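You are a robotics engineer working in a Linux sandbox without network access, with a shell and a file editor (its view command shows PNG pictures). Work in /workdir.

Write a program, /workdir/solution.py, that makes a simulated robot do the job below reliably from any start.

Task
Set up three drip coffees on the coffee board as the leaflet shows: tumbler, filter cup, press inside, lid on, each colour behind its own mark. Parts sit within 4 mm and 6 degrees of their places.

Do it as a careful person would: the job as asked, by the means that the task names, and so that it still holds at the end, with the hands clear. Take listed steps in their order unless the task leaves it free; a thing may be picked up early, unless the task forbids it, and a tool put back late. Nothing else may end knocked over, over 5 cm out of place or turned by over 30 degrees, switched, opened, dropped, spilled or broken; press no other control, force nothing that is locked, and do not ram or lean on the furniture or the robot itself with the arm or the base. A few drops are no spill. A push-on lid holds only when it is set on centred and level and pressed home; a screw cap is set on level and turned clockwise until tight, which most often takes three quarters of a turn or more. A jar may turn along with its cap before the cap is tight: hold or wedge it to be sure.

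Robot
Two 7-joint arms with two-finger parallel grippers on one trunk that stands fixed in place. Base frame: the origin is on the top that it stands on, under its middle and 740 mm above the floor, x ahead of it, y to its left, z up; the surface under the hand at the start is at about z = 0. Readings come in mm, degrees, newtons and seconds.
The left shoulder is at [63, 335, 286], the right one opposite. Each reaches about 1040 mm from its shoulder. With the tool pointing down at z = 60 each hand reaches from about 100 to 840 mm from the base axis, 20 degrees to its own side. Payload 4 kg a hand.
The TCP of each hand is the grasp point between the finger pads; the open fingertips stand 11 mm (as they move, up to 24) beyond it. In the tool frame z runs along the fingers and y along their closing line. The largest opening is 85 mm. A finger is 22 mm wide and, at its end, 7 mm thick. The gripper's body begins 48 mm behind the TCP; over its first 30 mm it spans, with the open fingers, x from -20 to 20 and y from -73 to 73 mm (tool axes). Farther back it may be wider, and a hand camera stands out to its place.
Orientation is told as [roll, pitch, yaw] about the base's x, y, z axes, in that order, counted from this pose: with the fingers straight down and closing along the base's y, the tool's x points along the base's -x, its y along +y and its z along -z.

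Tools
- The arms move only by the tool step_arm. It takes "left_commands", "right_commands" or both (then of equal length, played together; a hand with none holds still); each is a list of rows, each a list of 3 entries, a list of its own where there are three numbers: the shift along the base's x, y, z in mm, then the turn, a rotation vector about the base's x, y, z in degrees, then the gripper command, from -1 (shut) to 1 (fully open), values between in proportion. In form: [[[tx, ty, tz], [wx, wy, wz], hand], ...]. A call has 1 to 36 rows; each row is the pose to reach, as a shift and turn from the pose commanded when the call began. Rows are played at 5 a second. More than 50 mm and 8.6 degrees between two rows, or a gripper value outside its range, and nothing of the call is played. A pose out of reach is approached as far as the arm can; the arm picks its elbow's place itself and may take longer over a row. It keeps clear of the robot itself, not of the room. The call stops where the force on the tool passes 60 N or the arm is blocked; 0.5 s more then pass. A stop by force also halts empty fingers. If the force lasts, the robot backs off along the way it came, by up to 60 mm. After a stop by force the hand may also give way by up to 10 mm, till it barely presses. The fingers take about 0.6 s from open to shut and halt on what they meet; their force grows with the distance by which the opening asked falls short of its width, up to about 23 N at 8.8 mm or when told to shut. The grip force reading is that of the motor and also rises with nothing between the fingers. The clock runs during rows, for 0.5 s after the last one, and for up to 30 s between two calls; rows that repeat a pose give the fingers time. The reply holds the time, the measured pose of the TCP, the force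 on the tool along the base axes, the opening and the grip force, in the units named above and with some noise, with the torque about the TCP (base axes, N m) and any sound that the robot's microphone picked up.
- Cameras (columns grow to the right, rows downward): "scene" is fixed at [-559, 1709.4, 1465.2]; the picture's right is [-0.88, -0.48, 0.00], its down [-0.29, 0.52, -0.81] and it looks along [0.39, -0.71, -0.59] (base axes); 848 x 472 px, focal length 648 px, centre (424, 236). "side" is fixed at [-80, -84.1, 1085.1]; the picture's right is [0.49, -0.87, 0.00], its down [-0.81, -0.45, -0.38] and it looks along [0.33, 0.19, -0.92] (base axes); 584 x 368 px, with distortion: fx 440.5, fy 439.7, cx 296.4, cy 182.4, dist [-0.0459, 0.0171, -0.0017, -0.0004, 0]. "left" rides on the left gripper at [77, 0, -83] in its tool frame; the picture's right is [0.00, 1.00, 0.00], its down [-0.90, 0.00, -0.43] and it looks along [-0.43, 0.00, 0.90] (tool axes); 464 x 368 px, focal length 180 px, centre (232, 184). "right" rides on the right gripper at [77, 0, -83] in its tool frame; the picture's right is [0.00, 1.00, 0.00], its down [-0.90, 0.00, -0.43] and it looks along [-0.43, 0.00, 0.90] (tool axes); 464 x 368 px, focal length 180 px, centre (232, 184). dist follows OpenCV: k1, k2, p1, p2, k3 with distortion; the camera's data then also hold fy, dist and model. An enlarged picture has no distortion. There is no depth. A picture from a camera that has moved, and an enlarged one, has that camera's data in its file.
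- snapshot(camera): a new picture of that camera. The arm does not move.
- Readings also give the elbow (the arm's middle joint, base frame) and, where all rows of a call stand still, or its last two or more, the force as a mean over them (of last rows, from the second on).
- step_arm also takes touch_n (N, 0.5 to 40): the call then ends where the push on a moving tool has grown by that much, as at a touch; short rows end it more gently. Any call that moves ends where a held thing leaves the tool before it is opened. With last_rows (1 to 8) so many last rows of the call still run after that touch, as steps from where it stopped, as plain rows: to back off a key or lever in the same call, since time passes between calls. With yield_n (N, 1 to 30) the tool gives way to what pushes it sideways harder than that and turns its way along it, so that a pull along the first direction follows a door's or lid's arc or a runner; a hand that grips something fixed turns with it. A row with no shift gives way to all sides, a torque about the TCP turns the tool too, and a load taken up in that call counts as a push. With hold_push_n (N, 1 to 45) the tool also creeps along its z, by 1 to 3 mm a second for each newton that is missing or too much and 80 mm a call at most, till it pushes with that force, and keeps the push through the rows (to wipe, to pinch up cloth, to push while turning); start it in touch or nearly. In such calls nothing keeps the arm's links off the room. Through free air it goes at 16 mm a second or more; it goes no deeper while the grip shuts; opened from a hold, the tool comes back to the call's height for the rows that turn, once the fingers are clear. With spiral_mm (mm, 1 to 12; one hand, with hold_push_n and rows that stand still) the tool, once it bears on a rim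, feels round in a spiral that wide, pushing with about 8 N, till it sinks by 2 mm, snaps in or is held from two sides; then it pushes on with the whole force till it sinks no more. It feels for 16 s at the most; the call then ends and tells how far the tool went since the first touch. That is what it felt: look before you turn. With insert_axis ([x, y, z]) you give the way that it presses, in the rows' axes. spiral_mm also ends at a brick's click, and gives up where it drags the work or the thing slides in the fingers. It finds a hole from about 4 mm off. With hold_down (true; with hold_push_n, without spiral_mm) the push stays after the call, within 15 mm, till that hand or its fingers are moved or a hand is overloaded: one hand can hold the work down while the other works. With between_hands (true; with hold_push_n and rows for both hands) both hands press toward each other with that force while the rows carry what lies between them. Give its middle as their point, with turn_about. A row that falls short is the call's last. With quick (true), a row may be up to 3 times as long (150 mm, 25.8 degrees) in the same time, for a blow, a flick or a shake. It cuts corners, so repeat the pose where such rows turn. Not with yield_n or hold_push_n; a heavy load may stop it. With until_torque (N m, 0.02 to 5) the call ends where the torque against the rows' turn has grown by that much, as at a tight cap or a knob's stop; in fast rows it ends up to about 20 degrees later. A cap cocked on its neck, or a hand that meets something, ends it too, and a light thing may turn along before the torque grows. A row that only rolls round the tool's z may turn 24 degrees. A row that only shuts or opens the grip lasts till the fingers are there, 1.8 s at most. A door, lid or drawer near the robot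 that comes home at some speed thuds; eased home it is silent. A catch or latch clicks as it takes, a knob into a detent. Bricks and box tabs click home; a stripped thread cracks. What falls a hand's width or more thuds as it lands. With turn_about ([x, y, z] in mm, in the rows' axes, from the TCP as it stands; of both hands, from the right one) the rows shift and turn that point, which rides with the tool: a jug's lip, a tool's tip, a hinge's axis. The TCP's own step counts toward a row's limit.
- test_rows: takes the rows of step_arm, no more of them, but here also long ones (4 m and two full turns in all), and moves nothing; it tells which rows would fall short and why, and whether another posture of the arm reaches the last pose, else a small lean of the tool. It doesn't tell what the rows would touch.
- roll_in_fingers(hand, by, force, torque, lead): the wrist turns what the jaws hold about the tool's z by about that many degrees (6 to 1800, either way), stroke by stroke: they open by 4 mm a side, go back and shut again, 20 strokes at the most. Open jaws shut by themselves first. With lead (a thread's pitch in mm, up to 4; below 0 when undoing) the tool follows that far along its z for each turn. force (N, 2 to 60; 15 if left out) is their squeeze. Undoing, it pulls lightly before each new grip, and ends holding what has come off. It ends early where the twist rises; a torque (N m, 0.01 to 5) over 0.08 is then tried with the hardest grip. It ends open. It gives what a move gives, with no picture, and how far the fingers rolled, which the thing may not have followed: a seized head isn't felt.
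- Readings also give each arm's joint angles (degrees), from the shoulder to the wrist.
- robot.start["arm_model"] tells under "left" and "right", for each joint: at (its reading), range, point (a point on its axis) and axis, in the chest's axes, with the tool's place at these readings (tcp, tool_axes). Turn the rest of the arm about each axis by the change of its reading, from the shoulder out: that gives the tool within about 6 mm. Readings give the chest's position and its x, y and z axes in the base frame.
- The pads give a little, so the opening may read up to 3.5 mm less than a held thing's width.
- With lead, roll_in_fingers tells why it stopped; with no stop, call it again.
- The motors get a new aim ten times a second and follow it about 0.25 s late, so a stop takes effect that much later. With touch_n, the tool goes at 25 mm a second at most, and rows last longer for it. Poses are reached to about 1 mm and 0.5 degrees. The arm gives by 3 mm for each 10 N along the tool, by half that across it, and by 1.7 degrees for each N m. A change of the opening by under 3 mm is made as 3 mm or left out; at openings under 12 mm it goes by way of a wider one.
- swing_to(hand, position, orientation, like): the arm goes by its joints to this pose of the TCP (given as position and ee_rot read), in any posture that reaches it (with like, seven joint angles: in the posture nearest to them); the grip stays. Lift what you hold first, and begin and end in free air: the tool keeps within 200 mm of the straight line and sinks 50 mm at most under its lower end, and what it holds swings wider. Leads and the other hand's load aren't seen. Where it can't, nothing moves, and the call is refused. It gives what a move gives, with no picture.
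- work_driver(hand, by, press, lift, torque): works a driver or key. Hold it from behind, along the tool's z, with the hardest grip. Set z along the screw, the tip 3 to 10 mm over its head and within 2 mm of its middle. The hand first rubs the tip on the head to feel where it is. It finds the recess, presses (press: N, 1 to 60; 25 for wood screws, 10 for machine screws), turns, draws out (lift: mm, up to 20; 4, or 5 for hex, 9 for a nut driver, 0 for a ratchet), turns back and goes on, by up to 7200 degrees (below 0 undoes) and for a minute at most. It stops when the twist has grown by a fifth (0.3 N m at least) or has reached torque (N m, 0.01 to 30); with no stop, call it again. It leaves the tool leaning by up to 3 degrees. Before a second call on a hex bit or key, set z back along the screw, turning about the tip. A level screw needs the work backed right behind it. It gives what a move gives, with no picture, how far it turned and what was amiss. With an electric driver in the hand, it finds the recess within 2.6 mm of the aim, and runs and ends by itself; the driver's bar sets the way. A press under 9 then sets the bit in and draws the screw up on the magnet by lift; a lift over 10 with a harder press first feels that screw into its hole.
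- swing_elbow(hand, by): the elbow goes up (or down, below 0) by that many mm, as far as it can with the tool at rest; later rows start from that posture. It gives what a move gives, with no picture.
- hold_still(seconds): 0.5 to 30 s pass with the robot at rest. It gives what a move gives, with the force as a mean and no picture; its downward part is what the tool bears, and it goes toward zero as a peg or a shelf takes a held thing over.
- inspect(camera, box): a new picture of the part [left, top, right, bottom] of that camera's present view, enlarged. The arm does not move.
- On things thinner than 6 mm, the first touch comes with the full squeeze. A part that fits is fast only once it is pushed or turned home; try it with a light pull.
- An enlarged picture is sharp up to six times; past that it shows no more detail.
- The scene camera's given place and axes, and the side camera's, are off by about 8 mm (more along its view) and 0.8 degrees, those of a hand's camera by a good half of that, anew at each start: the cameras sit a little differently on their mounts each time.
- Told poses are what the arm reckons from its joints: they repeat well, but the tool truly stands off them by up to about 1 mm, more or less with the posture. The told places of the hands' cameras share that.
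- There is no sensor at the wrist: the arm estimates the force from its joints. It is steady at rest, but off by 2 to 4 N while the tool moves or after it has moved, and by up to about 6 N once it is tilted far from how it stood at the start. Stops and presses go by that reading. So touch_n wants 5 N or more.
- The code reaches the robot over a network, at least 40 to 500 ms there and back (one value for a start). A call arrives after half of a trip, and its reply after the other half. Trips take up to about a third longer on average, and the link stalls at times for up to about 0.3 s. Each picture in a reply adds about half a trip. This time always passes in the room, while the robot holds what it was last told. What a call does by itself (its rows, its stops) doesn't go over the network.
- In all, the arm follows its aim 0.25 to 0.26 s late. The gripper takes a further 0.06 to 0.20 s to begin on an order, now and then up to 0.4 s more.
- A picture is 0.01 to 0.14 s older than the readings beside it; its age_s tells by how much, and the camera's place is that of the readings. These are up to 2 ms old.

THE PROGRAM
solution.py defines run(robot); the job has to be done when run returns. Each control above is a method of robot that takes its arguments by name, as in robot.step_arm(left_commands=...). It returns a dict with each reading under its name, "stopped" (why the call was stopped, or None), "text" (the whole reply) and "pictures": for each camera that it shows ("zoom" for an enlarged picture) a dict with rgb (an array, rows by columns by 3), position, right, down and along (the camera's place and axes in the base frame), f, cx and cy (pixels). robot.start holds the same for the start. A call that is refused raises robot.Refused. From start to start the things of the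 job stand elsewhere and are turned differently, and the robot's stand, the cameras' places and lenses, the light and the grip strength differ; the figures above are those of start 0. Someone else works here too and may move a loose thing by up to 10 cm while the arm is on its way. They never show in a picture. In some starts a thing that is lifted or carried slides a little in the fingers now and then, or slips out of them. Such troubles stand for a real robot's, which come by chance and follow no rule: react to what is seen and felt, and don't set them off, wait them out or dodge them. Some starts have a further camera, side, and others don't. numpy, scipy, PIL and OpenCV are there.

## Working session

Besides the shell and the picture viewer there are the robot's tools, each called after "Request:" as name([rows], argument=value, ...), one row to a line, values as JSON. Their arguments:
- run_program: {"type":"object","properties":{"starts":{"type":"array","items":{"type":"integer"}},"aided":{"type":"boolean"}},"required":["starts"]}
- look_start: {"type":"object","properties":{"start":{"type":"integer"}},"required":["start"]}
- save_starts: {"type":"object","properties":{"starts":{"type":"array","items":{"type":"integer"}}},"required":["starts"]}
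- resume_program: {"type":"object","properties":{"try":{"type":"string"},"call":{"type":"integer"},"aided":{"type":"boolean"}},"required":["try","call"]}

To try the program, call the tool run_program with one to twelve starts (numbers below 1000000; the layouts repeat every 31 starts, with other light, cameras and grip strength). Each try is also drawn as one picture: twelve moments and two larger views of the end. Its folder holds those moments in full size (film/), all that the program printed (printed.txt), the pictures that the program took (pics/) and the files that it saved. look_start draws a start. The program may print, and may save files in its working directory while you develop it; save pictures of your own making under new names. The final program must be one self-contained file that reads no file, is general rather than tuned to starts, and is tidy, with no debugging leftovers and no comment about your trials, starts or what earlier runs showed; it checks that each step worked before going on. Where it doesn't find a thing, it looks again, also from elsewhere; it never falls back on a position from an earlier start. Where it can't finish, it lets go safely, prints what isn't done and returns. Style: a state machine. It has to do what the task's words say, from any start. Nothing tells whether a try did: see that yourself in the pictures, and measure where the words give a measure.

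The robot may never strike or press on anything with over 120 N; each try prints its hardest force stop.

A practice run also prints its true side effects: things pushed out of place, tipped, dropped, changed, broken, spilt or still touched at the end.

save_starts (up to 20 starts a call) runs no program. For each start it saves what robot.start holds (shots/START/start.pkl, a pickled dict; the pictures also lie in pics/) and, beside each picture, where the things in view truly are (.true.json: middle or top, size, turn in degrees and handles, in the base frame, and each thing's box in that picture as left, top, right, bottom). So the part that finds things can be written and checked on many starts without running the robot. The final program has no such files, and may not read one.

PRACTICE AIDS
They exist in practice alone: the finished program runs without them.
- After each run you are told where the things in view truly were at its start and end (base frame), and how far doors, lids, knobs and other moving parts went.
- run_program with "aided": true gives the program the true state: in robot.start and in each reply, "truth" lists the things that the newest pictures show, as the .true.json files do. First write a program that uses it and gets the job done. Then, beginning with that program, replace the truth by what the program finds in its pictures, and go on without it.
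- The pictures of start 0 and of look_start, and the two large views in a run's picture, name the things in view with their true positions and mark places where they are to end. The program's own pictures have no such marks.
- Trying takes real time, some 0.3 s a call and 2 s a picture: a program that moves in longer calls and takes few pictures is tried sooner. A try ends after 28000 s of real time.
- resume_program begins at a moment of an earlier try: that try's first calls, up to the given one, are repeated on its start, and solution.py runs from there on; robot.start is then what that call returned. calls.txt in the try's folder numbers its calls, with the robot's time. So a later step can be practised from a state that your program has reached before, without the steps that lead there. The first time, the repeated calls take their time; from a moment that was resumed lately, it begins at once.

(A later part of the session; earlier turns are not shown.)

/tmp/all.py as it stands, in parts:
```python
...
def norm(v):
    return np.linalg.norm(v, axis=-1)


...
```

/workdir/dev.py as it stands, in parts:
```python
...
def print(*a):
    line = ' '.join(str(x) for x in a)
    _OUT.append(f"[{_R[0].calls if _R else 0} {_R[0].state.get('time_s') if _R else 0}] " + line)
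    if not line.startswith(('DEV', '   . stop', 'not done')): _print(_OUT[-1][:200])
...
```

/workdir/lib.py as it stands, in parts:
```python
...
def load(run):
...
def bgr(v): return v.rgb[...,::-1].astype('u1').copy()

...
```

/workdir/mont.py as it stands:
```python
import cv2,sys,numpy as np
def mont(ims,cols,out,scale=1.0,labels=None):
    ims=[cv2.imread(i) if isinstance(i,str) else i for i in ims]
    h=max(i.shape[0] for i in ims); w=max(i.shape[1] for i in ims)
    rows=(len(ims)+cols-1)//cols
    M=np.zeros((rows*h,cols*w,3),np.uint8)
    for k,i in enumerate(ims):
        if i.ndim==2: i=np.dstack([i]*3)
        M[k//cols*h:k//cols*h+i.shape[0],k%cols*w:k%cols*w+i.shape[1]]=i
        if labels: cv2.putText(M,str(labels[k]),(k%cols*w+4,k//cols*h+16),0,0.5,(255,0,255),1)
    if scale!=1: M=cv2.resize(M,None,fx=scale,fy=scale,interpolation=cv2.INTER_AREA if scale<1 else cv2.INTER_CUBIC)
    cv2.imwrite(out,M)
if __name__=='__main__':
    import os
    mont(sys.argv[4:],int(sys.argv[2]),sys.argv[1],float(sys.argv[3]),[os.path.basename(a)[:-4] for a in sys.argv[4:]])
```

```bash
cd /workdir && cat finalerr.py; python finalerr.py 018_start10{1,2,3,4}
```

```text
from lib import *
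D={}
for run in sys.argv[1:]:
    L=pickle.load(open(f'runs/{run}/log.pkl','rb')); last=None
    for l in L[1:]:
        if 'set_down' in l['tag']: last=l
        if l['tag'].startswith('zoom<check') and last:
            h=last['camera']; k=last['holds'][h][0]; st=l['st']; tcp=np.array(st[h+'_position']); A=Rotation.from_euler('xyz',st[h+'_ee_rot'],degrees=True).as_matrix()@DOWN
            p=pose_from(tcp,A); T=l['truth']
            me=[t for t in T if k in t['name']]; b=[t for t in T if 'board' in t['name']]
            if not me or not b: continue
            me=min(me,key=lambda t:norm((t['centre']-tcp)[:2])); b=b[0]
            S=to_base([*b['centre'][:2],b['yaw']],at_height(RECESSES,0)); s=S[np.argmin(norm(S[:,:2]-me['centre'][:2]))]
            un=[t for t in T if ('tumbler' if k=='cup' else 'cup') in t['name'] and norm(np.array(t['centre'][:2])-s[:2])<10]
            e=at_height(np.array(me['centre'][:2])-s[:2],0); u=at_height(np.array(me['centre'])-un[0]['centre'],0) if un else e*np.nan
            D.setdefault((k,h),[]).append([e[0],e[1],e@heading(p[3]),e@heading(p[3]+90),u[0],u[1],u@heading(p[3]),u@heading(p[3]+90),norm(e)])
for k,v in sorted(D.items()):
    v=np.array(v); print(k,len(v),'slot xy',v[:,:2].mean(0),'tool',v[:,2:4].mean(0),'sd',v[:,2:4].std(0),'| under xy',np.nanmean(v[:,4:6],0),'tool',np.nanmean(v[:,6:8],0),'sd',np.nanstd(v[:,6:8],0),'max',np.sort(v[:,8])[-3:])
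('cup', 'left') 2 slot xy [0.7 0.3] tool [-0.6 -0. ] sd [0.  0.5] | under xy [1. 0.] tool [-0.7  0.3] sd [0.2 0.6] max [0.8 0.8]
('cup', 'right') 22 slot xy [ -2.2 -15.4] tool [19.5 -0.6] sd [28.9  0.7] | under xy [ -2.1 -15.8] tool [19.5 -0.5] sd [29.1  0.5] max [61.5 63.1 67. ]
('lid', 'left') 6 slot xy [-5.4  7. ] tool [ 7.5 -1. ] sd [18.4  0.7] | under xy [-5.8  5.8] tool [ 8.3 -0.2] sd [18.1  0.4] max [ 2.1  3.1 48.6]
('lid', 'right') 13 slot xy [-8.5 -4.7] tool [12.5 -0.7] sd [16.9  1.2] | under xy [-8.7 -5.8] tool [13.1  0.1] sd [17.  1.] max [31.8 33.4 42.3]
('press', 'left') 28 slot xy [-1.8 88.9] tool [-28.9 -72. ] sd [ 85.8 136.9] | under xy [-1.9 88.2] tool [-29.1 -71.5] sd [ 85.6 137.1] max [370.8 430.5 441.8]
('press', 'right') 2 slot xy [-11.3  14.2] tool [16.7  5.7] sd [16.8  7.3] | under xy [-11.5  12.5] tool [15.4  6.7] sd [16.3  7.3] max [ 1.7 35.9]
('tumbler', 'left') 25 slot xy [-3.4  9.7] tool [12.3 -0.2] sd [17.7  0.8] | under xy [nan nan] tool [nan nan] sd [nan nan] max [40.6 41.  42. ]/workdir/finalerr.py:18: RuntimeWarning: Mean of empty slice
  v=np.array(v); print(k,len(v),'slot xy',v[:,:2].mean(0),'tool',v[:,2:4].mean(0),'sd',v[:,2:4].std(0),'| under xy',np.nanmean(v[:,4:6],0),'tool',np.nanmean(v[:,6:8],0),'sd',np.nanstd(v[:,6:8],0),'max',np.sort(v[:,8])[-3:])
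numpy/lib/_nanfunctions_impl.py:2015: RuntimeWarning: Degrees of freedom <= 0 for slice.
  var = nanvar(a, axis=axis, dtype=dtype, out=out, ddof=ddof,
```

```bash
cd /workdir && cat > pic.py <<'E'
from lib import *
run=sys.argv[1]; calls=[int(c) for c in sys.argv[2].split(',')]; word=sys.argv[3] if len(sys.argv)>3 else None
arms,V,L=load(run); ims=[]
for c in calls:
    v=min(V,key=lambda v:abs(v.log['call']-c)); im=bgr(v); cv2.putText(im,f"{v.log['call']} {v.log['tag'][:40]}",(4,360),0,.45,(255,255,255)); ims.append(im)
    if word: print(v.log['call'],[(t['centre'],t['tilt']) for t in v.log['truth'] or [] if word in t['name']])
mont(ims,min(4,len(ims)),'v/a.png',.9 if len(ims)>3 else 1.1)
E
python pic.py 018_start105 342,347,351,369,373,384,388,454 press
```

```text
342 [([173.0, 334.0, 15.0], 0), ([377.0, 121.0, 133.0], 100), ([155.0, 464.0, 15.0], 0)]
347 [([173.0, 334.0, 15.0], 0), ([377.0, 121.0, 133.0], 100), ([155.0, 464.0, 15.0], 0)]
351 [([173.0, 334.0, 15.0], 0), ([377.0, 121.0, 133.0], 100), ([155.0, 464.0, 15.0], 0)]
369 [([173.0, 334.0, 15.0], 0), ([377.0, 121.0, 133.0], 100), ([155.0, 464.0, 15.0], 0)]
373 [([173.0, 334.0, 15.0], 0), ([377.0, 121.0, 133.0], 100), ([155.0, 464.0, 15.0], 0)]
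384 [([173.0, 334.0, 15.0], 0), ([377.0, 121.0, 133.0], 100), ([155.0, 464.0, 15.0], 0)]
388 [([173.0, 334.0, 15.0], 0), ([377.0, 121.0, 133.0], 100), ([155.0, 464.0, 15.0], 0)]
453 [([187.0, 186.0, 127.0], 0), ([377.0, 121.0, 133.0], 100), ([350.0, 138.0, 196.0], 0)]
```

View /workdir/v/a.png

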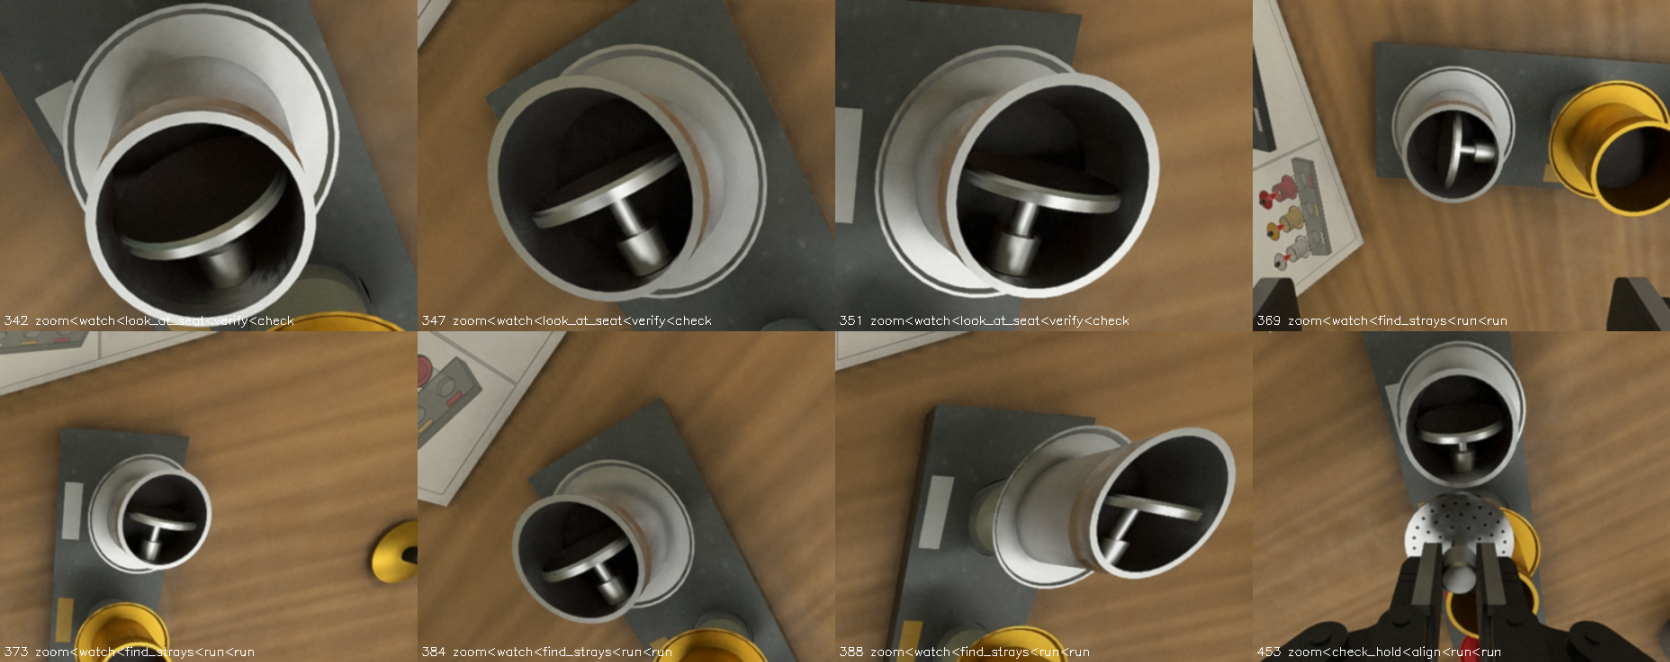

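```bash
cd /workdir && cat > finalerr.py <<'E'
import pickle,sys,glob,numpy as np
np.set_printoptions(precision=1,suppress=True,linewidth=170)
Z={'tumbler':51,'cup':117,'press':127,'lid':159}; PAR={'cup':'tumbler','press':'cup','lid':'cup'}
E={k:[] for k in Z}; U={k:[] for k in PAR}
for run in sys.argv[1:]:
    L=pickle.load(open(f'{run}/log.pkl','rb')); last={}; b=None
    for l in L:
        for t in l['truth'] or []:
            if 'board' in t['name']: b=t
    a=np.radians(b['yaw']); R=np.array([[np.cos(a),-np.sin(a)],[np.sin(a),np.cos(a)]]); S=[np.array(b['centre'][:2])+R@[x,8] for x in(-105,0,105)]
    for l in L:
        for t in l['truth'] or []:
            for k,z in Z.items():
                for i,s in enumerate(S):
                    if k in t['name'] and abs(t['centre'][2]-z)<2 and np.linalg.norm(t['centre'][:2]-s)<9: last[k,i]=(np.array(t['centre'][:2])-s,t['tilt'])
    if len(last)<12: continue
    for (k,i),(e,t) in last.items():
        E[k].append(np.linalg.norm(e))
        if k in PAR: U[k].append(np.linalg.norm(e-last[PAR[k],i][0]))
    w=max(last,key=lambda q:np.linalg.norm(last[q][0]))
    print(run[5:],'worst',w,round(np.linalg.norm(last[w][0]),1),'tilt',max(t for e,t in last.values()),[last[k,w[1]][0] for k in Z] if np.linalg.norm(last[w][0])>2.4 else '')
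for k in Z: print(k,'slot rms',np.sqrt(np.mean(np.square(E[k]))).round(2),np.sort(E[k])[-4:],*(('| parent rms',np.sqrt(np.mean(np.square(U[k]))).round(2),np.sort(U[k])[-4:]) if k in PAR else ()))
E
python finalerr.py runs/01[12368]_*
```

```text
011_start10 worst ('lid', 1) 2.6 tilt 0 [array([-0.9,  0.5]), array([-0.9,  1.5]), array([-0.9,  1.5]), array([-0.9,  2.5])]
011_start11 worst ('press', 0) 1.7 tilt 0 
011_start12 worst ('press', 0) 1.9 tilt 0 
011_start14 worst ('lid', 0) 3.1 tilt 0 [array([0.3, 0.8]), array([0.3, 1.8]), array([0.3, 1.8]), array([1.3, 2.8])]
011_start15 worst ('press', 0) 3.0 tilt 0 [array([-0.4,  0.9]), array([0.6, 1.9]), array([0.6, 2.9]), array([0.6, 2.9])]
011_start16 worst ('press', 0) 2.0 tilt 0 
011_start22 worst ('press', 0) 2.3 tilt 0 
011_start3 worst ('cup', 2) 2.2 tilt 0 
011_start5 worst ('press', 2) 2.6 tilt 0 [array([-0.6,  1. ]), array([-1.6,  1. ]), array([-2.6, -0. ]), array([-1.6,  1. ])]
011_start6 worst ('lid', 2) 1.8 tilt 0 
011_start7 worst ('lid', 1) 3.2 tilt 0 [array([ 0.2, -0.9]), array([1.2, 0.1]), array([1.2, 1.1]), array([3.2, 0.1])]
011_start8 worst ('press', 1) 2.3 tilt 0 
012_start17 worst ('press', 0) 2.1 tilt 0 
012_start18 worst ('cup', 2) 1.4 tilt 0 
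012_start24 worst ('lid', 2) 2.9 tilt 0 [array([0.4, 0.7]), array([1.4, 1.7]), array([1.4, 0.7]), array([2.4, 1.7])]
013_start27 worst ('cup', 1) 2.1 tilt 0 
016_start28 worst ('press', 0) 2.2 tilt 0 
016_start30 worst ('lid', 2) 2.3 tilt 0 
018_start101 worst ('lid', 0) 3.0 tilt 0 [array([-0.6,  1. ]), array([0.4, 2. ]), array([0.4, 1. ]), array([0.4, 3. ])]
018_start102 worst ('press', 1) 4.3 tilt 0 [array([0.4, 1. ]), array([0.4, 2. ]), array([1.4, 4. ]), array([0.4, 3. ])]
018_start103 worst ('cup', 2) 1.5 tilt 0 
018_start104 worst ('cup', 2) 2.3 tilt 0 
tumbler slot rms 0.94 [1.4 1.5 1.6 1.8]
cup slot rms 1.37 [2.1 2.2 2.2 2.3] | parent rms 1.15 [1.4 1.4 1.4 2. ]
press slot rms 1.57 [2.4 2.6 3.  4.3] | parent rms 0.83 [1.4 1.4 1.4 2.2]
lid slot rms 1.81 [3.  3.1 3.1 3.2] | parent rms 0.95 [1.4 1.4 1.4 2. ]
```

```bash
cd /workdir && grep "calibrate\|DEV under\|DEV seat\|DEV down\|DEV board\|DEV hold" runs/018_start102/dev.txt | cut -c1-130 | awk 'NR<=2 || (NR>30 && NR<78)'
```

```text
[40 61.1] DEV calibrate left [-6.59, 2.81, -1.09, 0.08, 0.22, -0.77] [251.5 171.6  -3.7] [1.0, 0.93, 0.86, 0.94] ['silver', 'gold'
[63 99.7] DEV calibrate right [-0.43, 1.86, 5.86, 0.23, 0.11, 0.48] [252.1 170.1  -4.1] [0.99, 0.98, 1.0, 1.0] ['silver', 'gold', 
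[383 627.9] DEV hold gold cup [-0.3  0.1  0.3] -0.1 0.99
[383 627.9] DEV under tumbler [ 0.8 -0.6  0. ] [ 0.7 -0.2  0. ] 1.0
[385 630.5] DEV hold gold cup [ 0.1  0.  -0. ] -0.0 0.99
[387 635.3] DEV down gold cup [0.  0.1 0.3] [0.1 1.  0.1] [ 0.5 -0.5  0. ]
[390 639.1] DEV seat gold cup [-0.   0.8 -0.9] 0.2 0.99
[405 664.5] DEV hold press [ 0.   0.2 -0.3] 0.0 0.92
[405 664.5] DEV under red cup [0.4 0.8 0. ] [-0.3  0.3  0. ] 0.88
[407 666.9] DEV hold press [-0.2 -0.1  0.2] 0.0 0.88
[409 672.7] DEV down press [ 0.8 -0.3  0.3] [-0.3 -0.3 -0.5] [0.1 0.  1.4]
[412 676.6] DEV seat press [ 0.2  0.  -0.4] 0.2 0.96
[423 695.3] DEV hold press [0.1 0.  0.2] 0.0 0.79
[423 695.3] DEV under silver cup [-0.2  2.8  0. ] [0.2 3.8 0. ] 0.96
[425 697.5] DEV hold press [-0.1  0.   0.1] 0.0 0.64
[427 703.6] DEV down press [ 0.  -0.2  0.5] [ 0.3 -0.5 -1. ] [0.6 0.5 0.9]
[430 708.1] DEV seat press [ 0.  -0.3 -1.2] 0.2 0.99
[441 724.9] DEV hold press [ 0.2  0.2 -0.5] 0.0 0.97
[443 726.8] DEV hold press [ 0.1 -0.  -0.1] 0.0 0.97
[445 731.5] DEV down press [-0.1 -0.1 -0.4] [-0.1 -0.5  0.4] [-0.1  0.7  1. ]
[458 751.6] DEV hold press [0.  0.2 0.5] 0.0 0.86
[458 751.6] DEV under gold cup [-1.2  2.4  0. ] [-0.5  3.   0. ] 0.84
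[460 754.1] DEV hold press [ 0. -0. -0.] 0.0 0.87
[462 760.0] DEV down press [-0.2 -0.8  0.2] [ 0.4 -0.2 -1.2] [0.6 0.9 0.1]
[465 763.9] DEV seat press [ 0.7  1.1 -0.7] 0.5 0.85
[476 780.2] DEV hold gold lid [ 0.1 -0.3 -0.4] 0.0 0.88
[476 780.2] DEV under gold cup [ 0.1 -0.9  0. ] [-0.4  2.1  0. ] 0.95
[478 782.7] DEV hold gold lid [-0.6  0.2  0.7] -0.0 0.81
[480 787.3] DEV down gold lid [-0.8 -0.5 -0.8] [-0.3 -0.3 -0.2] [0.3 0.9 0.5]
[483 791.0] DEV seat gold lid [ 0.1 -0.1 -0. ] 0.1 0.96
[510 837.7] DEV seat press [ 0.4 -0.8 -1. ] 0.2 1.0
[515 843.6] DEV seat gold lid [-1.1  1.4  6.8] 0.7 0.74
[519 847.3] DEV seat gold lid [ 1.4  0.1 -0.3] 0.2 0.96
[520 847.3] DEV seat press [ 2.   0.2 -0.7] 0.2 0.96
[542 879.8] DEV hold red lid [-0.2  0.2  0.4] 0.0 1.0
[542 879.8] DEV under red cup [0.3 0.2 0. ] [-0.   0.5  0. ] 0.83
[544 882.4] DEV hold red lid [-0.2  0.  -0. ] 0.0 0.88
[546 887.0] DEV down red lid [-0.2 -0.5 -0. ] [ 0.  -0.5 -0.7] [ 0.4 -0.1  1.4]
[549 891.4] DEV seat red lid [ 0.3  0.1 -0.2] 0.5 0.91
[564 918.0] DEV hold silver lid [-0.4  0.2  0.2] -0.0 0.98
[564 918.0] DEV under silver cup [ 0.9 -2.7  0. ] [1.1 1.1 0. ] 0.97
[566 920.5] DEV hold silver lid [-0.1 -0.1  0.2] -0.0 1.0
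[568 925.2] DEV down silver lid [ 0.4 -0.3  0.2] [ 0.3  0.8 -0.3] [-0.4 -0.4  0.1]
[579 945.5] DEV seat silver lid [-0.7  2.9  0.1] 1.5 0.79
[581 945.5] DEV seat silver lid [-0.8  2.9  0.2] 1.5 0.78
[585 950.4] DEV seat gold lid [1.1 1.6 3.5] 1.3 0.82
[588 953.2] DEV seat gold lid [ 1.   0.2 -0.6] 0.1 0.94
[589 953.2] DEV seat red lid [ 2.4  0.1 -0.9] 0.4 0.93
```

```bash
cd /workdir && wc -l src/*.py && cat src/a_head.py src/b_arm.py
```

```text
  234 src/a_head.py
  269 src/b_arm.py
  324 src/c_room.py
   98 src/d_view.py
  119 src/e_find.py
  245 src/f_fit.py
   91 src/f_g_fallen.py
  482 src/g_job.py
 1862 total
"""Set up three drip coffees on the coffee board, in the leaflet's order.

The hand cameras find the room and the parts and are calibrated on the board.
Every part is measured before it is taken, again in the fingers, and once more
in its place.  Lengths are in mm and angles in degrees, in the base frame.
A tool pose is [x, y, z, yaw, lean]: the lean is about the closing line, so the
pads always stand upright.
"""
import itertools
from dataclasses import dataclass, field

import cv2
import numpy as np
from scipy import ndimage
from scipy.optimize import least_squares
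from scipy.spatial.transform import Rotation

# ---------------------------------------------------------------- the things


@dataclass(frozen=True)
class Grip:
    """Where and how the fingers take a part."""
    width: float        # what they close on
    height: float       # of the point on the part's axis that they take it by
    depth: float        # how far their tips reach past that point
    wide: float         # opening to take it
    release: float      # opening to let it go
    slack: float = 0.0  # the tilt that it may keep when let go, as it rights itself


@dataclass(frozen=True, eq=False)
class Kind:
    """A round part.  Heights count from its underside."""
    name: str
    height: float
    radius: float
    outline: tuple      # (radius, from height, to height) of the cylinders that enclose it
    rings: tuple        # (radius, height, look) of the circles seen from above
    edges: tuple        # (radius, height, side faced; 0 for both) of the circles seen from anywhere
    flanks: tuple       # (radius, height) of points on its side wall
    seat: float         # height of its underside over the table when it is in place
    entry: float        # how far it sinks into what takes it
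    coloured: bool
    standing: Grip
    lying: Grip

    def drop(self, tilt):
        """How far its lowest point lies under its foot at a tilt."""
        a = np.radians(tilt)
        return max(radius * abs(np.sin(a)) - z * np.cos(a) for radius, *ends in self.outline for z in ends)


TUMBLER = Kind(
    "tumbler", height=78.0, radius=29.0, outline=((29.0, 0.0, 78.0),),
    rings=((27.55, 77.9, "line"), (23.05, 22.7, "fall")),
    edges=((27.5, 77.5, 0), (23.0, 22.7, 1), (22.4, 9.0, -1)),
    flanks=((22.6, 12), (22.9, 19), (24.0, 32), (24.6, 44), (25.2, 56), (25.8, 68)),
    seat=12.0, entry=10.0, coloured=False,
    standing=Grip(57.3, 61.0, 19.0, 85.0, 74.0), lying=Grip(51.0, 42.0, 12.0, 74.0, 80.0, 20.0))
CUP = Kind(
    "cup", height=66.0, radius=41.0, outline=((41.0, 5.0, 8.0), (28.0, 0.0, 65.0)),
    rings=((25.45, 65.8, "rise"), (28.2, 65.8, "step"), (39.1, 8.6, "groove")),
    edges=((27.5, 65.5, 1), (41.0, 8.0, 0), (24.0, 0.0, -1)),
    flanks=((27.0, 20), (27.0, 30), (27.0, 40), (28.3, 56)),
    seat=84.0, entry=6.0, coloured=True,
    standing=Grip(57.0, 49.0, 19.0, 85.0, 74.0), lying=Grip(55.0, 40.0, 12.0, 76.0, 80.0, 32.0))
PRESS = Kind(
    "press", height=29.0, radius=23.5, outline=((23.5, 0.0, 4.0), (7.2, 0.0, 28.5)),
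    rings=((23.55, 4.0, "fall"), (6.05, 29.0, "step"), (19.7, 4.0, "holes"), (14.55, 4.0, "holes")),
    edges=((23.5, 2.5, 0), (6.5, 28.5, 1)),
    flanks=((7.0, 19), (7.0, 25)),
    seat=112.5, entry=37.5, coloured=False,
    standing=Grip(14.2, 24.0, 5.0, 36.0, 19.0), lying=Grip(46.0, 2.0, 7.0, 64.0, 72.0, 55.0))
LID = Kind(
    "lid", height=30.0, radius=30.0, outline=((30.0, 0.0, 7.5), (18.0, 0.0, 12.0), (8.4, 0.0, 29.5)),
    rings=((30.2, 7.5, "step"), (7.1, 29.8, "step")),
    edges=((30.0, 6.5, 0), (7.5, 29.5, 1)),
    flanks=((8.0, 19), (8.0, 25)),
    seat=144.0, entry=6.0, coloured=True,
    standing=Grip(16.3, 22.0, 5.0, 38.0, 30.0), lying=Grip(59.0, 6.5, 7.0, 76.0, 85.0, 60.0))
ORDER = (TUMBLER, CUP, PRESS, LID)
COLOURS = ("silver", "gold", "red")
CUP_BORE, CUP_BED = 25.4, 28.0

BOARD_HALF = np.array([170.0, 55.0])
BOARD_TOP = 22.0
RECESSES = np.array([[-105.0, 8.0], [0.0, 8.0], [105.0, 8.0]])
RECESS_RADIUS = 26.15
MARKS = np.array([[-105.0, -41.0], [0.0, -41.0], [105.0, -41.0]])
MARK_HALF = np.array([24.1, 8.1])

LEAFLET_HALF = np.array([210.0, 96.5])
LEAFLET_TOP = 265.0
LEAFLET_RUN = 134.0


@dataclass(eq=False)
class Part:
    kind: Kind
    colour: str
    foot: np.ndarray                    # middle of its underside
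    axis: np.ndarray = field(default_factory=lambda: np.array([0.0, 0.0, 1.0]))
    slot: int = None                    # the stack that it stands in
    seated: bool = False                # whether it was seen to sit well there
    tried: list = field(default_factory=list)   # the grasps (arm, lean, yaw) that led to trouble

    @property
    def name(self):
        return f"{self.colour} {self.kind.name}" if self.kind.coloured else self.kind.name

    @property
    def tilt(self):
        return float(np.degrees(np.arccos(np.clip(self.axis[2], -1, 1))))

    @property
    def middle(self):
        return self.foot + self.axis * self.kind.height / 2

    @property
    def lowest(self):
        return self.foot[2] - self.kind.drop(self.tilt)

    @property
    def astray(self):
        """Whether it is neither in a stack nor upright on the table."""
        return self.slot is None and (self.tilt > 0.1 or self.foot[2] > 0.1)

    @property
    def grip(self):
        return self.kind.standing if self.tilt < 50.0 else self.kind.lying

    @property
    def overlap(self):
        """How far the fingers reach down past its top."""
        return self.kind.height - self.grip.height + self.grip.depth

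    @property
    def opening(self):
        """The opening of the fingers to take it."""
        return self.grip.wide if self.slot is None else self.grip.release


class Trouble(Exception):
    """A step did not go as it should."""


# ------------------------------------------------------------------ geometry

UP = np.array([0.0, 0.0, 1.0])


def norm(v):
    return np.linalg.norm(v, axis=-1)


def unit(v):
    return v / np.maximum(norm(v), 1e-9)[..., None]


def dot(a, b):
    return (a * b).sum(-1)


def wrap(angle):
    return (angle + 180.0) % 360.0 - 180.0


def heading(angle):
    a = np.radians(angle)
    return np.stack([np.cos(a), np.sin(a), np.zeros_like(a)], -1)


def bearing(v):
    return np.degrees(np.arctan2(v[..., 1], v[..., 0]))


def grid(*axes):
    return np.stack(np.meshgrid(*axes, indexing="ij"), -1).reshape(-1, len(axes)).astype(float)


def to_base(frame, points):
    """Points given in a level frame [x, y, yaw], in the base frame."""
    frame = np.asarray(frame, float)[..., None, :]
    along, across = heading(frame[..., 2]), heading(frame[..., 2] + 90.0)
    return (frame * [1, 1, 0] + along * points[..., :1] + across * points[..., 1:2]
            + UP * points[..., 2:])


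def to_frame(frame, points):
    d = points - [frame[0], frame[1], 0.0]
    return np.stack([d @ heading(frame[2]), d @ heading(frame[2] + 90.0), d[..., 2]], -1)


def at_height(xy, z):
    xy = np.asarray(xy, float)[..., :2]
    return np.concatenate([xy, np.full(xy.shape[:-1] + (1,), float(z))], -1)


def box_gap(points, low, high):
    d = np.maximum(np.asarray(low) - points, points - np.asarray(high))
    return norm(np.maximum(d, 0)) + np.minimum(d.max(-1), 0)


def rod_gap(points, a, b):
    t = np.clip(dot(points - a, b - a) / dot(b - a, b - a), 0, 1)
    return norm(points - a - t[..., None] * (b - a))


def part_gap(points, part):
    d = points - part.foot
    along = d @ part.axis
    out = norm(d - along[..., None] * part.axis)
    return np.min([box_gap(np.stack([out, along], -1), (-r, low), (r, high))
                   for r, low, high in part.kind.outline], 0)


def within(points, part):
    """Whether points lie in a part's solid."""
    d = points - part.foot
    along = d @ part.axis
    hollow = (part.kind is CUP) & (along > CUP_BED) & (norm(d - along[..., None] * part.axis) < CUP_BORE)
    return (part_gap(points, part) < -0.3) & ~hollow


def circle(foot, axis, radius, height, count):
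    """Points of a circle round an axis, and their outward directions."""
    foot, axis = np.asarray(foot, float)[..., None, :], np.asarray(axis, float)[..., None, :]
    u = unit(np.cross(axis, [0.6, 0.64, 0.48]))
    a = np.arange(count)[:, None] * 2 * np.pi / count
    out = u * np.cos(a) + np.cross(axis, u) * np.sin(a)
    return foot + height * axis + radius * out, out


# ------------------------------------------------------------------ the arms

DOWN = np.diag([-1.0, 1.0, -1.0])
LENS = np.array([77.0, 0.0, -83.0])
LENS_AXES = Rotation.from_euler("xyz", [-25.5, 0.0, 90.0], degrees=True).as_matrix()
FULL_OPEN = 85.0
SPAN = (250.0, 724.0)                   # usable distances from shoulder to wrist
LEANS = (0.0, -8.0, 8.0, -15.0, 15.0, -22.0, 22.0, -28.0, 28.0, -34.0, 34.0, -40.0)
STEEP_LEANS = np.arange(-136.0, 137.0, 8.0)
MAST = ((np.array([0.0, 0.0, -40.0]), np.array([0.0, 0.0, 30.0]), 52.0),
        (np.array([-12.0, 0.0, 100.0]), np.array([-240.0, 0.0, 1020.0]), 24.0))
MAST_BRACKET = ((-110.0, -27.0, 40.0), (74.0, 27.0, 108.0))


def tool_axes(poses):
    """The tool's x, y and z axes as columns."""
    ahead, lean = heading(poses[..., 3]), np.radians(poses[..., 4:5])
    return np.stack([np.sin(lean) * UP - np.cos(lean) * ahead, heading(poses[..., 3] + 90.0),
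                     -np.sin(lean) * ahead - np.cos(lean) * UP], -1)


def pose_from(position, axes):
    return np.array([*position, bearing(axes[:, 1]) - 90.0,
                     np.degrees(np.arctan2(axes[2, 0], -axes[2, 2]))])


def moved(poses, shift):
    return np.concatenate([poses[..., :3] + shift, poses[..., 3:]], -1)


def from_tool(poses, points):
    return poses[..., None, :3] + points @ np.swapaxes(tool_axes(poses), -1, -2)


def in_view(poses, point):
    """Whether a point lies well inside the picture, above the fingers."""
    d = ((point - poses[..., :3])[..., None, :] @ tool_axes(poses))[..., 0, :] - LENS
    right, down, along = np.moveaxis(d @ LENS_AXES, -1, 0)
    return (np.abs(right) < 0.75 * along) & (down > -0.66 * along) & (down < 0.03 * along)


def fingertip(opening):
    """How far the fingertips stand beyond the TCP."""
    return np.sqrt(57.15 ** 2 - (opening / 2 - 5.6) ** 2) - 32.7


def hand_balls(opening):
    """Balls [x, y, z, radius] in the tool frame that enclose the hand."""
    tip, pad, share = fingertip(opening), opening / 2, opening / FULL_OPEN
    finger = [(x, pad + 6.5, tip - back, r) for x in (-5, 5)
              for back, r in ((6, 7.5), (17, 8.5), (30, 8.5))]
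    finger += [(0, pad + 20, tip - 48, 16), (0, 42 + 22 * share, -40 - 20 * share, 17),
               (0, 52 + 9 * share, -60 - 24 * share, 17), (0, 18, -72, 26), (62, 28, -149, 23)]
    body = [(0, 0, -115, 42), (0, 0, -155, 44), (0, 0, -195, 46), (0, 0, -235, 48),
            (0, 0, -275, 52), (0, 0, -310, 62), (-40, 0, -100, 27), (82, 0, -96, 25),
            (55, 0, -115, 18), (62, 0, -149, 23)]
    return np.array(finger + [(x, -y, z, r) for x, y, z, r in finger] + body, float)


@dataclass(eq=False)
class Hold:
    """A part as it sits in the fingers, in the tool frame."""
    part: Part
    foot: np.ndarray
    axis: np.ndarray
    tilt: float = 0.0                   # at which it is to be set down

    @classmethod
    def planned(cls, part, lean, tilt=0.0):
        """The hold that results from taking a part with this lean to its axis; a knob is taken clear of its disc."""
        grip, a = part.grip, np.radians(lean)
        axis = np.array([np.sin(a), 0.0, -np.cos(a)])
        rise = max(0.0, 9.0 * abs(np.sin(a)) - 1.5) if grip.width < 30 else 0.0
        point = np.array([0.0, 0.0, fingertip(grip.width) - grip.depth])
        return cls(part, point - axis * (grip.height + rise), axis, tilt)

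    @classmethod
    def choices(cls, part):
        """The holds to try; a part that lies is set down nearly upright, or else laid down elsewhere."""
        if part.grip is part.kind.standing:
            return [cls.planned(part, lean) for lean in LEANS]
        return [cls.planned(part, lean, -np.clip(lean, -slack, slack))
                for lean in STEEP_LEANS for slack in (part.grip.slack, 180.0)]

    @property
    def lean(self):
        """The lean of the tool that holds the part upright."""
        return float(np.degrees(np.arctan2(self.axis[0], -self.axis[2])))

    def pose(self, foot, yaw, tilt=0.0):
        """The tool poses at which the part is on this foot, tilted towards the yaw."""
        yaw = np.asarray(yaw, float)
        poses = np.stack([0 * yaw] * 3 + [yaw, self.lean + tilt + 0 * yaw], -1)
        return moved(poses, foot - tool_axes(poses) @ self.foot)

    def balls(self):
        points = [circle(self.foot, self.axis, r - 4, z, 12 if r > 10 else 3)[0]
                  for r, low, high in self.part.kind.outline
                  for z in np.linspace(low + 2, high - 2, 1 + int((high - low) // 25))]
        return np.pad(np.concatenate(points), ((0, 0), (0, 1)), constant_values=4.5)


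class Arm:
    """One arm: its postures and the rows that move it."""

    def __init__(self, robot, name):
        self.robot, self.name = robot, name
        model = robot.start["arm_model"][name]
        joints = np.array(model["point"]) + robot.start["chest position"]
        self.shoulder = np.array([*joints[0, :2], joints[1, 2]])
        self.upper, self.fore = norm(joints[3] - joints[1]), norm(joints[5] - joints[3])
        self.hand = norm(np.array(model["tcp"]) - model["point"][5])
        self.roll_sign = np.sign(np.dot(model["axis"][6], model["tool_axes"][2]))
        picture = robot.start.get("pictures", {}).get(name, {"f": 179.5, "rgb": np.zeros((368, 464))})
        self.focal, self.picture = picture["f"], np.array(picture["rgb"].shape[1::-1], float)
        self.mount = np.zeros(6)        # how the camera sits off its told place
        self.wood = np.zeros(3)         # the tones of the table in its pictures
        self.asked = FULL_OPEN
        self.hold = None
        self.slipped = False            # whether what it took last has left the tool
        self.rest = None
        self.read(robot.start)
        self.aim = self.position, self.axes

    def read(self, reply):
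        key = self.name + "_"
        self.position = np.array(reply[key + "position"])
        self.axes = Rotation.from_euler("xyz", reply[key + "ee_rot"], degrees=True).as_matrix() @ DOWN
        self.pose = pose_from(self.position, self.axes)
        self.opening = reply[key + "opening"]
        self.force = np.array(reply[key + "wrist_force"])
        self.elbow = np.array(reply[key + "elbow"])
        self.roll = self.roll_sign * reply[key + "joint angles"][6]

    @property
    def holds(self):
        return not self.slipped and abs(self.opening - self.hold.part.grip.width) < 4.5

    @property
    def load(self):
        """The held part as it stands in the base frame."""
        part = self.hold.part
        return Part(part.kind, part.colour, self.aim[0] + self.aim[1] @ self.hold.foot, self.aim[1] @ self.hold.axis)

    def rods(self, pose=None):
        """The arm as rods (from, to, radius), as it stands or at a pose."""
        elbow = self.elbow if pose is None else self.posture(pose)["elbow"]
        pose = self.pose if pose is None else pose
        wrist, palm, lens = from_tool(pose, np.array([[0, 0, -self.hand], [0, 0, -50], [70, 0, -120]]))
        return [(self.shoulder * [1, 1, 0], self.shoulder, 50.0), (self.shoulder, elbow, 66.0),
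                (elbow, wrist, 62.0), (wrist, palm, 62.0), (palm, lens, 62.0)]

    def posture(self, poses):
        """The posture with the elbow up: places, span, wrist bend, twist and roll."""
        axes = tool_axes(poses)
        wrist = poses[..., :3] - self.hand * axes[..., 2]
        d = wrist - self.shoulder
        span, out = norm(d), heading(bearing(d))
        s = np.clip(span, self.upper - self.fore + 1, self.upper + self.fore - 0.1)
        rise = (np.arctan2(d[..., 2], norm(d[..., :2]))
                + np.arccos((self.upper ** 2 + s ** 2 - self.fore ** 2) / (2 * self.upper * s)))
        elbow = self.shoulder + self.upper * (np.cos(rise)[..., None] * out + np.sin(rise)[..., None] * UP)
        fore, side = unit(wrist - elbow), np.cross(UP, out)
        hinge = unit(np.cross(fore, axes[..., 2]))
        return {"wrist": wrist, "elbow": elbow, "span": span, "radius": norm(d[..., :2]),
                "bend": np.degrees(np.arccos(np.clip(dot(fore, axes[..., 2]), -1, 1))),
                "twist": np.degrees(np.arccos(np.clip(dot(hinge, side), -1, 1))),
                "roll": np.degrees(np.arctan2(-dot(hinge, axes[..., 0]), -dot(hinge, axes[..., 1])))}

    def strain(self, poses):
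        """Zero in easy postures, growing towards the joints' ends, infinite past them."""
        p = self.posture(poses)
        roll = np.abs(p["roll"])
        excess = np.stack([(285 - p["span"]) / (285 - SPAN[0]), (p["span"] - 680) / (SPAN[1] - 680),
                           (24 - p["bend"]) / 15, (p["bend"] - 98) / 14, (p["twist"] - 35) / 50,
                           (roll - 105) / 55, (170 - p["radius"]) / 70])
        return np.where(excess.max(0) > 1, np.inf, (np.maximum(excess, 0) ** 2).sum(0))

    def passes(self, poses):
        """Whether the joints can follow these poses, going no further past a limit than they begin."""
        p = self.posture(poses)
        values = np.array([p["bend"], -p["bend"], p["twist"], -p["radius"]])
        return ((values.max(1) <= np.maximum([115.0, -7.0, 100.0, -90.0], values[:, 0])).all()
                and np.abs(p["roll"][len(poses) // 8:]).max() < 172)

    def polar(self, pose):
        """A pose as the wrist's bearing and radius, height, yaw from that bearing, lean."""
        posture = self.posture(pose)
        d, roll = posture["wrist"] - self.shoulder, self.roll if pose is self.pose else posture["roll"]
        turn = wrap(pose[3] - bearing(d) + 180.0 + roll) - 180.0 - roll
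        return np.array([bearing(d), norm(d[:2]), pose[2], turn, pose[4]])

    def sweep(self, a, b):
        """The poses on the way between two polar poses, kept within reach."""
        count = 2 + int(np.max(np.abs(b - a) / [2.0, 12.0, 12.0, 6.0, 3.0]))
        angle, radius, z, turn, lean = np.linspace(a, b, count).T
        rise = z + self.hand * np.cos(np.radians(lean)) - self.shoulder[2]
        limits = [np.sqrt(np.maximum(span ** 2 - rise ** 2, 0)) for span in (SPAN[0] + 0.1, SPAN[1] - 0.1)]
        wrist = self.shoulder + heading(angle) * np.clip(radius, *limits)[:, None] + UP * rise[:, None]
        poses = np.column_stack([wrist, angle + turn, lean])
        return moved(poses, self.hand * tool_axes(poses)[..., 2])

    def rows(self, poses):
        shifts = poses[:, :3] - self.aim[0]
        turns = Rotation.from_matrix(tool_axes(poses) @ self.aim[1].T).as_rotvec(degrees=True)
        for before, turn in zip(turns, turns[1:]):
            if norm(turn - before) > 180:
                turn -= 360.0 * unit(turn)
        grip = float(np.clip(2 * self.asked / FULL_OPEN - 1, -1, 1))
        return [[s.tolist(), t.tolist(), grip] for s, t in zip(shifts, turns)]

    def reaches(self, legs):
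        """Whether the robot itself finds every pose of these legs within reach."""
        poses = np.concatenate(legs)
        rows = self.rows(poses[np.unique(np.linspace(0, len(poses) - 1, 30).round().astype(int))])
        try:
            return "fall short" not in self.robot.test_rows(**{self.name + "_commands": rows})["text"]
        except self.robot.Refused:
            return True

    def play(self, poses, **options):
        """Play one call; returns why it was stopped, or None."""
        reply = self.robot.step_arm(**{self.name + "_commands": self.rows(poses)}, **options)
        self.read(reply)
        self.slipped |= "left the tool" in (reply["stopped"] or "")
        goal, axes = poses[-1, :3], tool_axes(poses[-1])
        share = 1.0 if reply["stopped"] or norm(self.position - goal) > 3 else 0.3
        slack = Rotation.from_matrix(self.axes @ axes.T).as_rotvec()
        self.aim = goal + share * (self.position - goal), Rotation.from_rotvec(share * slack).as_matrix() @ axes
        return reply["stopped"] or ("a pose is out of reach" if norm(self.position - goal) > 25 else None)

    def follow(self, poses, speed, **options):
        """Follow dense poses at this speed (mm a second), easing in and out."""
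        poses = np.vstack([pose_from(*self.aim), poses])
        poses[:, 3] = np.unwrap(poses[:, 3], period=360.0)
        steps = np.diff(poses, axis=0)
        effort = np.maximum(norm(steps[:, :3]) / (speed / 5), norm(steps[:, 3:]) / min(7.5, speed / 20))
        along = np.concatenate([[0.0], np.cumsum(effort + 1e-6)])
        cuts = np.linspace(0, along[-1], 2 + int(along[-1] // 22))
        for begin, end in zip(cuts, cuts[1:]):
            n = int(np.ceil(end - begin)) + 2
            pace = np.minimum(np.minimum(np.arange(1, n + 1), np.arange(n, 0, -1)), 3.0)
            marks = begin + (end - begin) * np.append(np.cumsum(pace), pace.sum()) / pace.sum()
            stop = self.play(np.column_stack([np.interp(marks, along, c) for c in poses.T]), **options)
            if stop:
                return stop
        return None

    def line(self, goal, speed, **options):
        """Go straight to a pose nearby."""
        return self.follow(goal[None], speed, **options)

    def rise(self, by, speed=60.0, **options):
        return self.line(moved(pose_from(*self.aim), by * UP), speed, **options)

    def fingers(self, opening):
        """Drive the fingers to an opening with the arm at rest."""
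        self.asked = opening
        return self.play(np.tile(pose_from(*self.aim), (4, 1)))

    def raise_elbow(self):
        if self.posture(self.pose)["elbow"][2] - self.elbow[2] > 6:
            try:
                self.read(self.robot.swing_elbow(hand=self.name, by=150))
            except self.robot.Refused:
                return
            self.aim = self.position, self.axes
```

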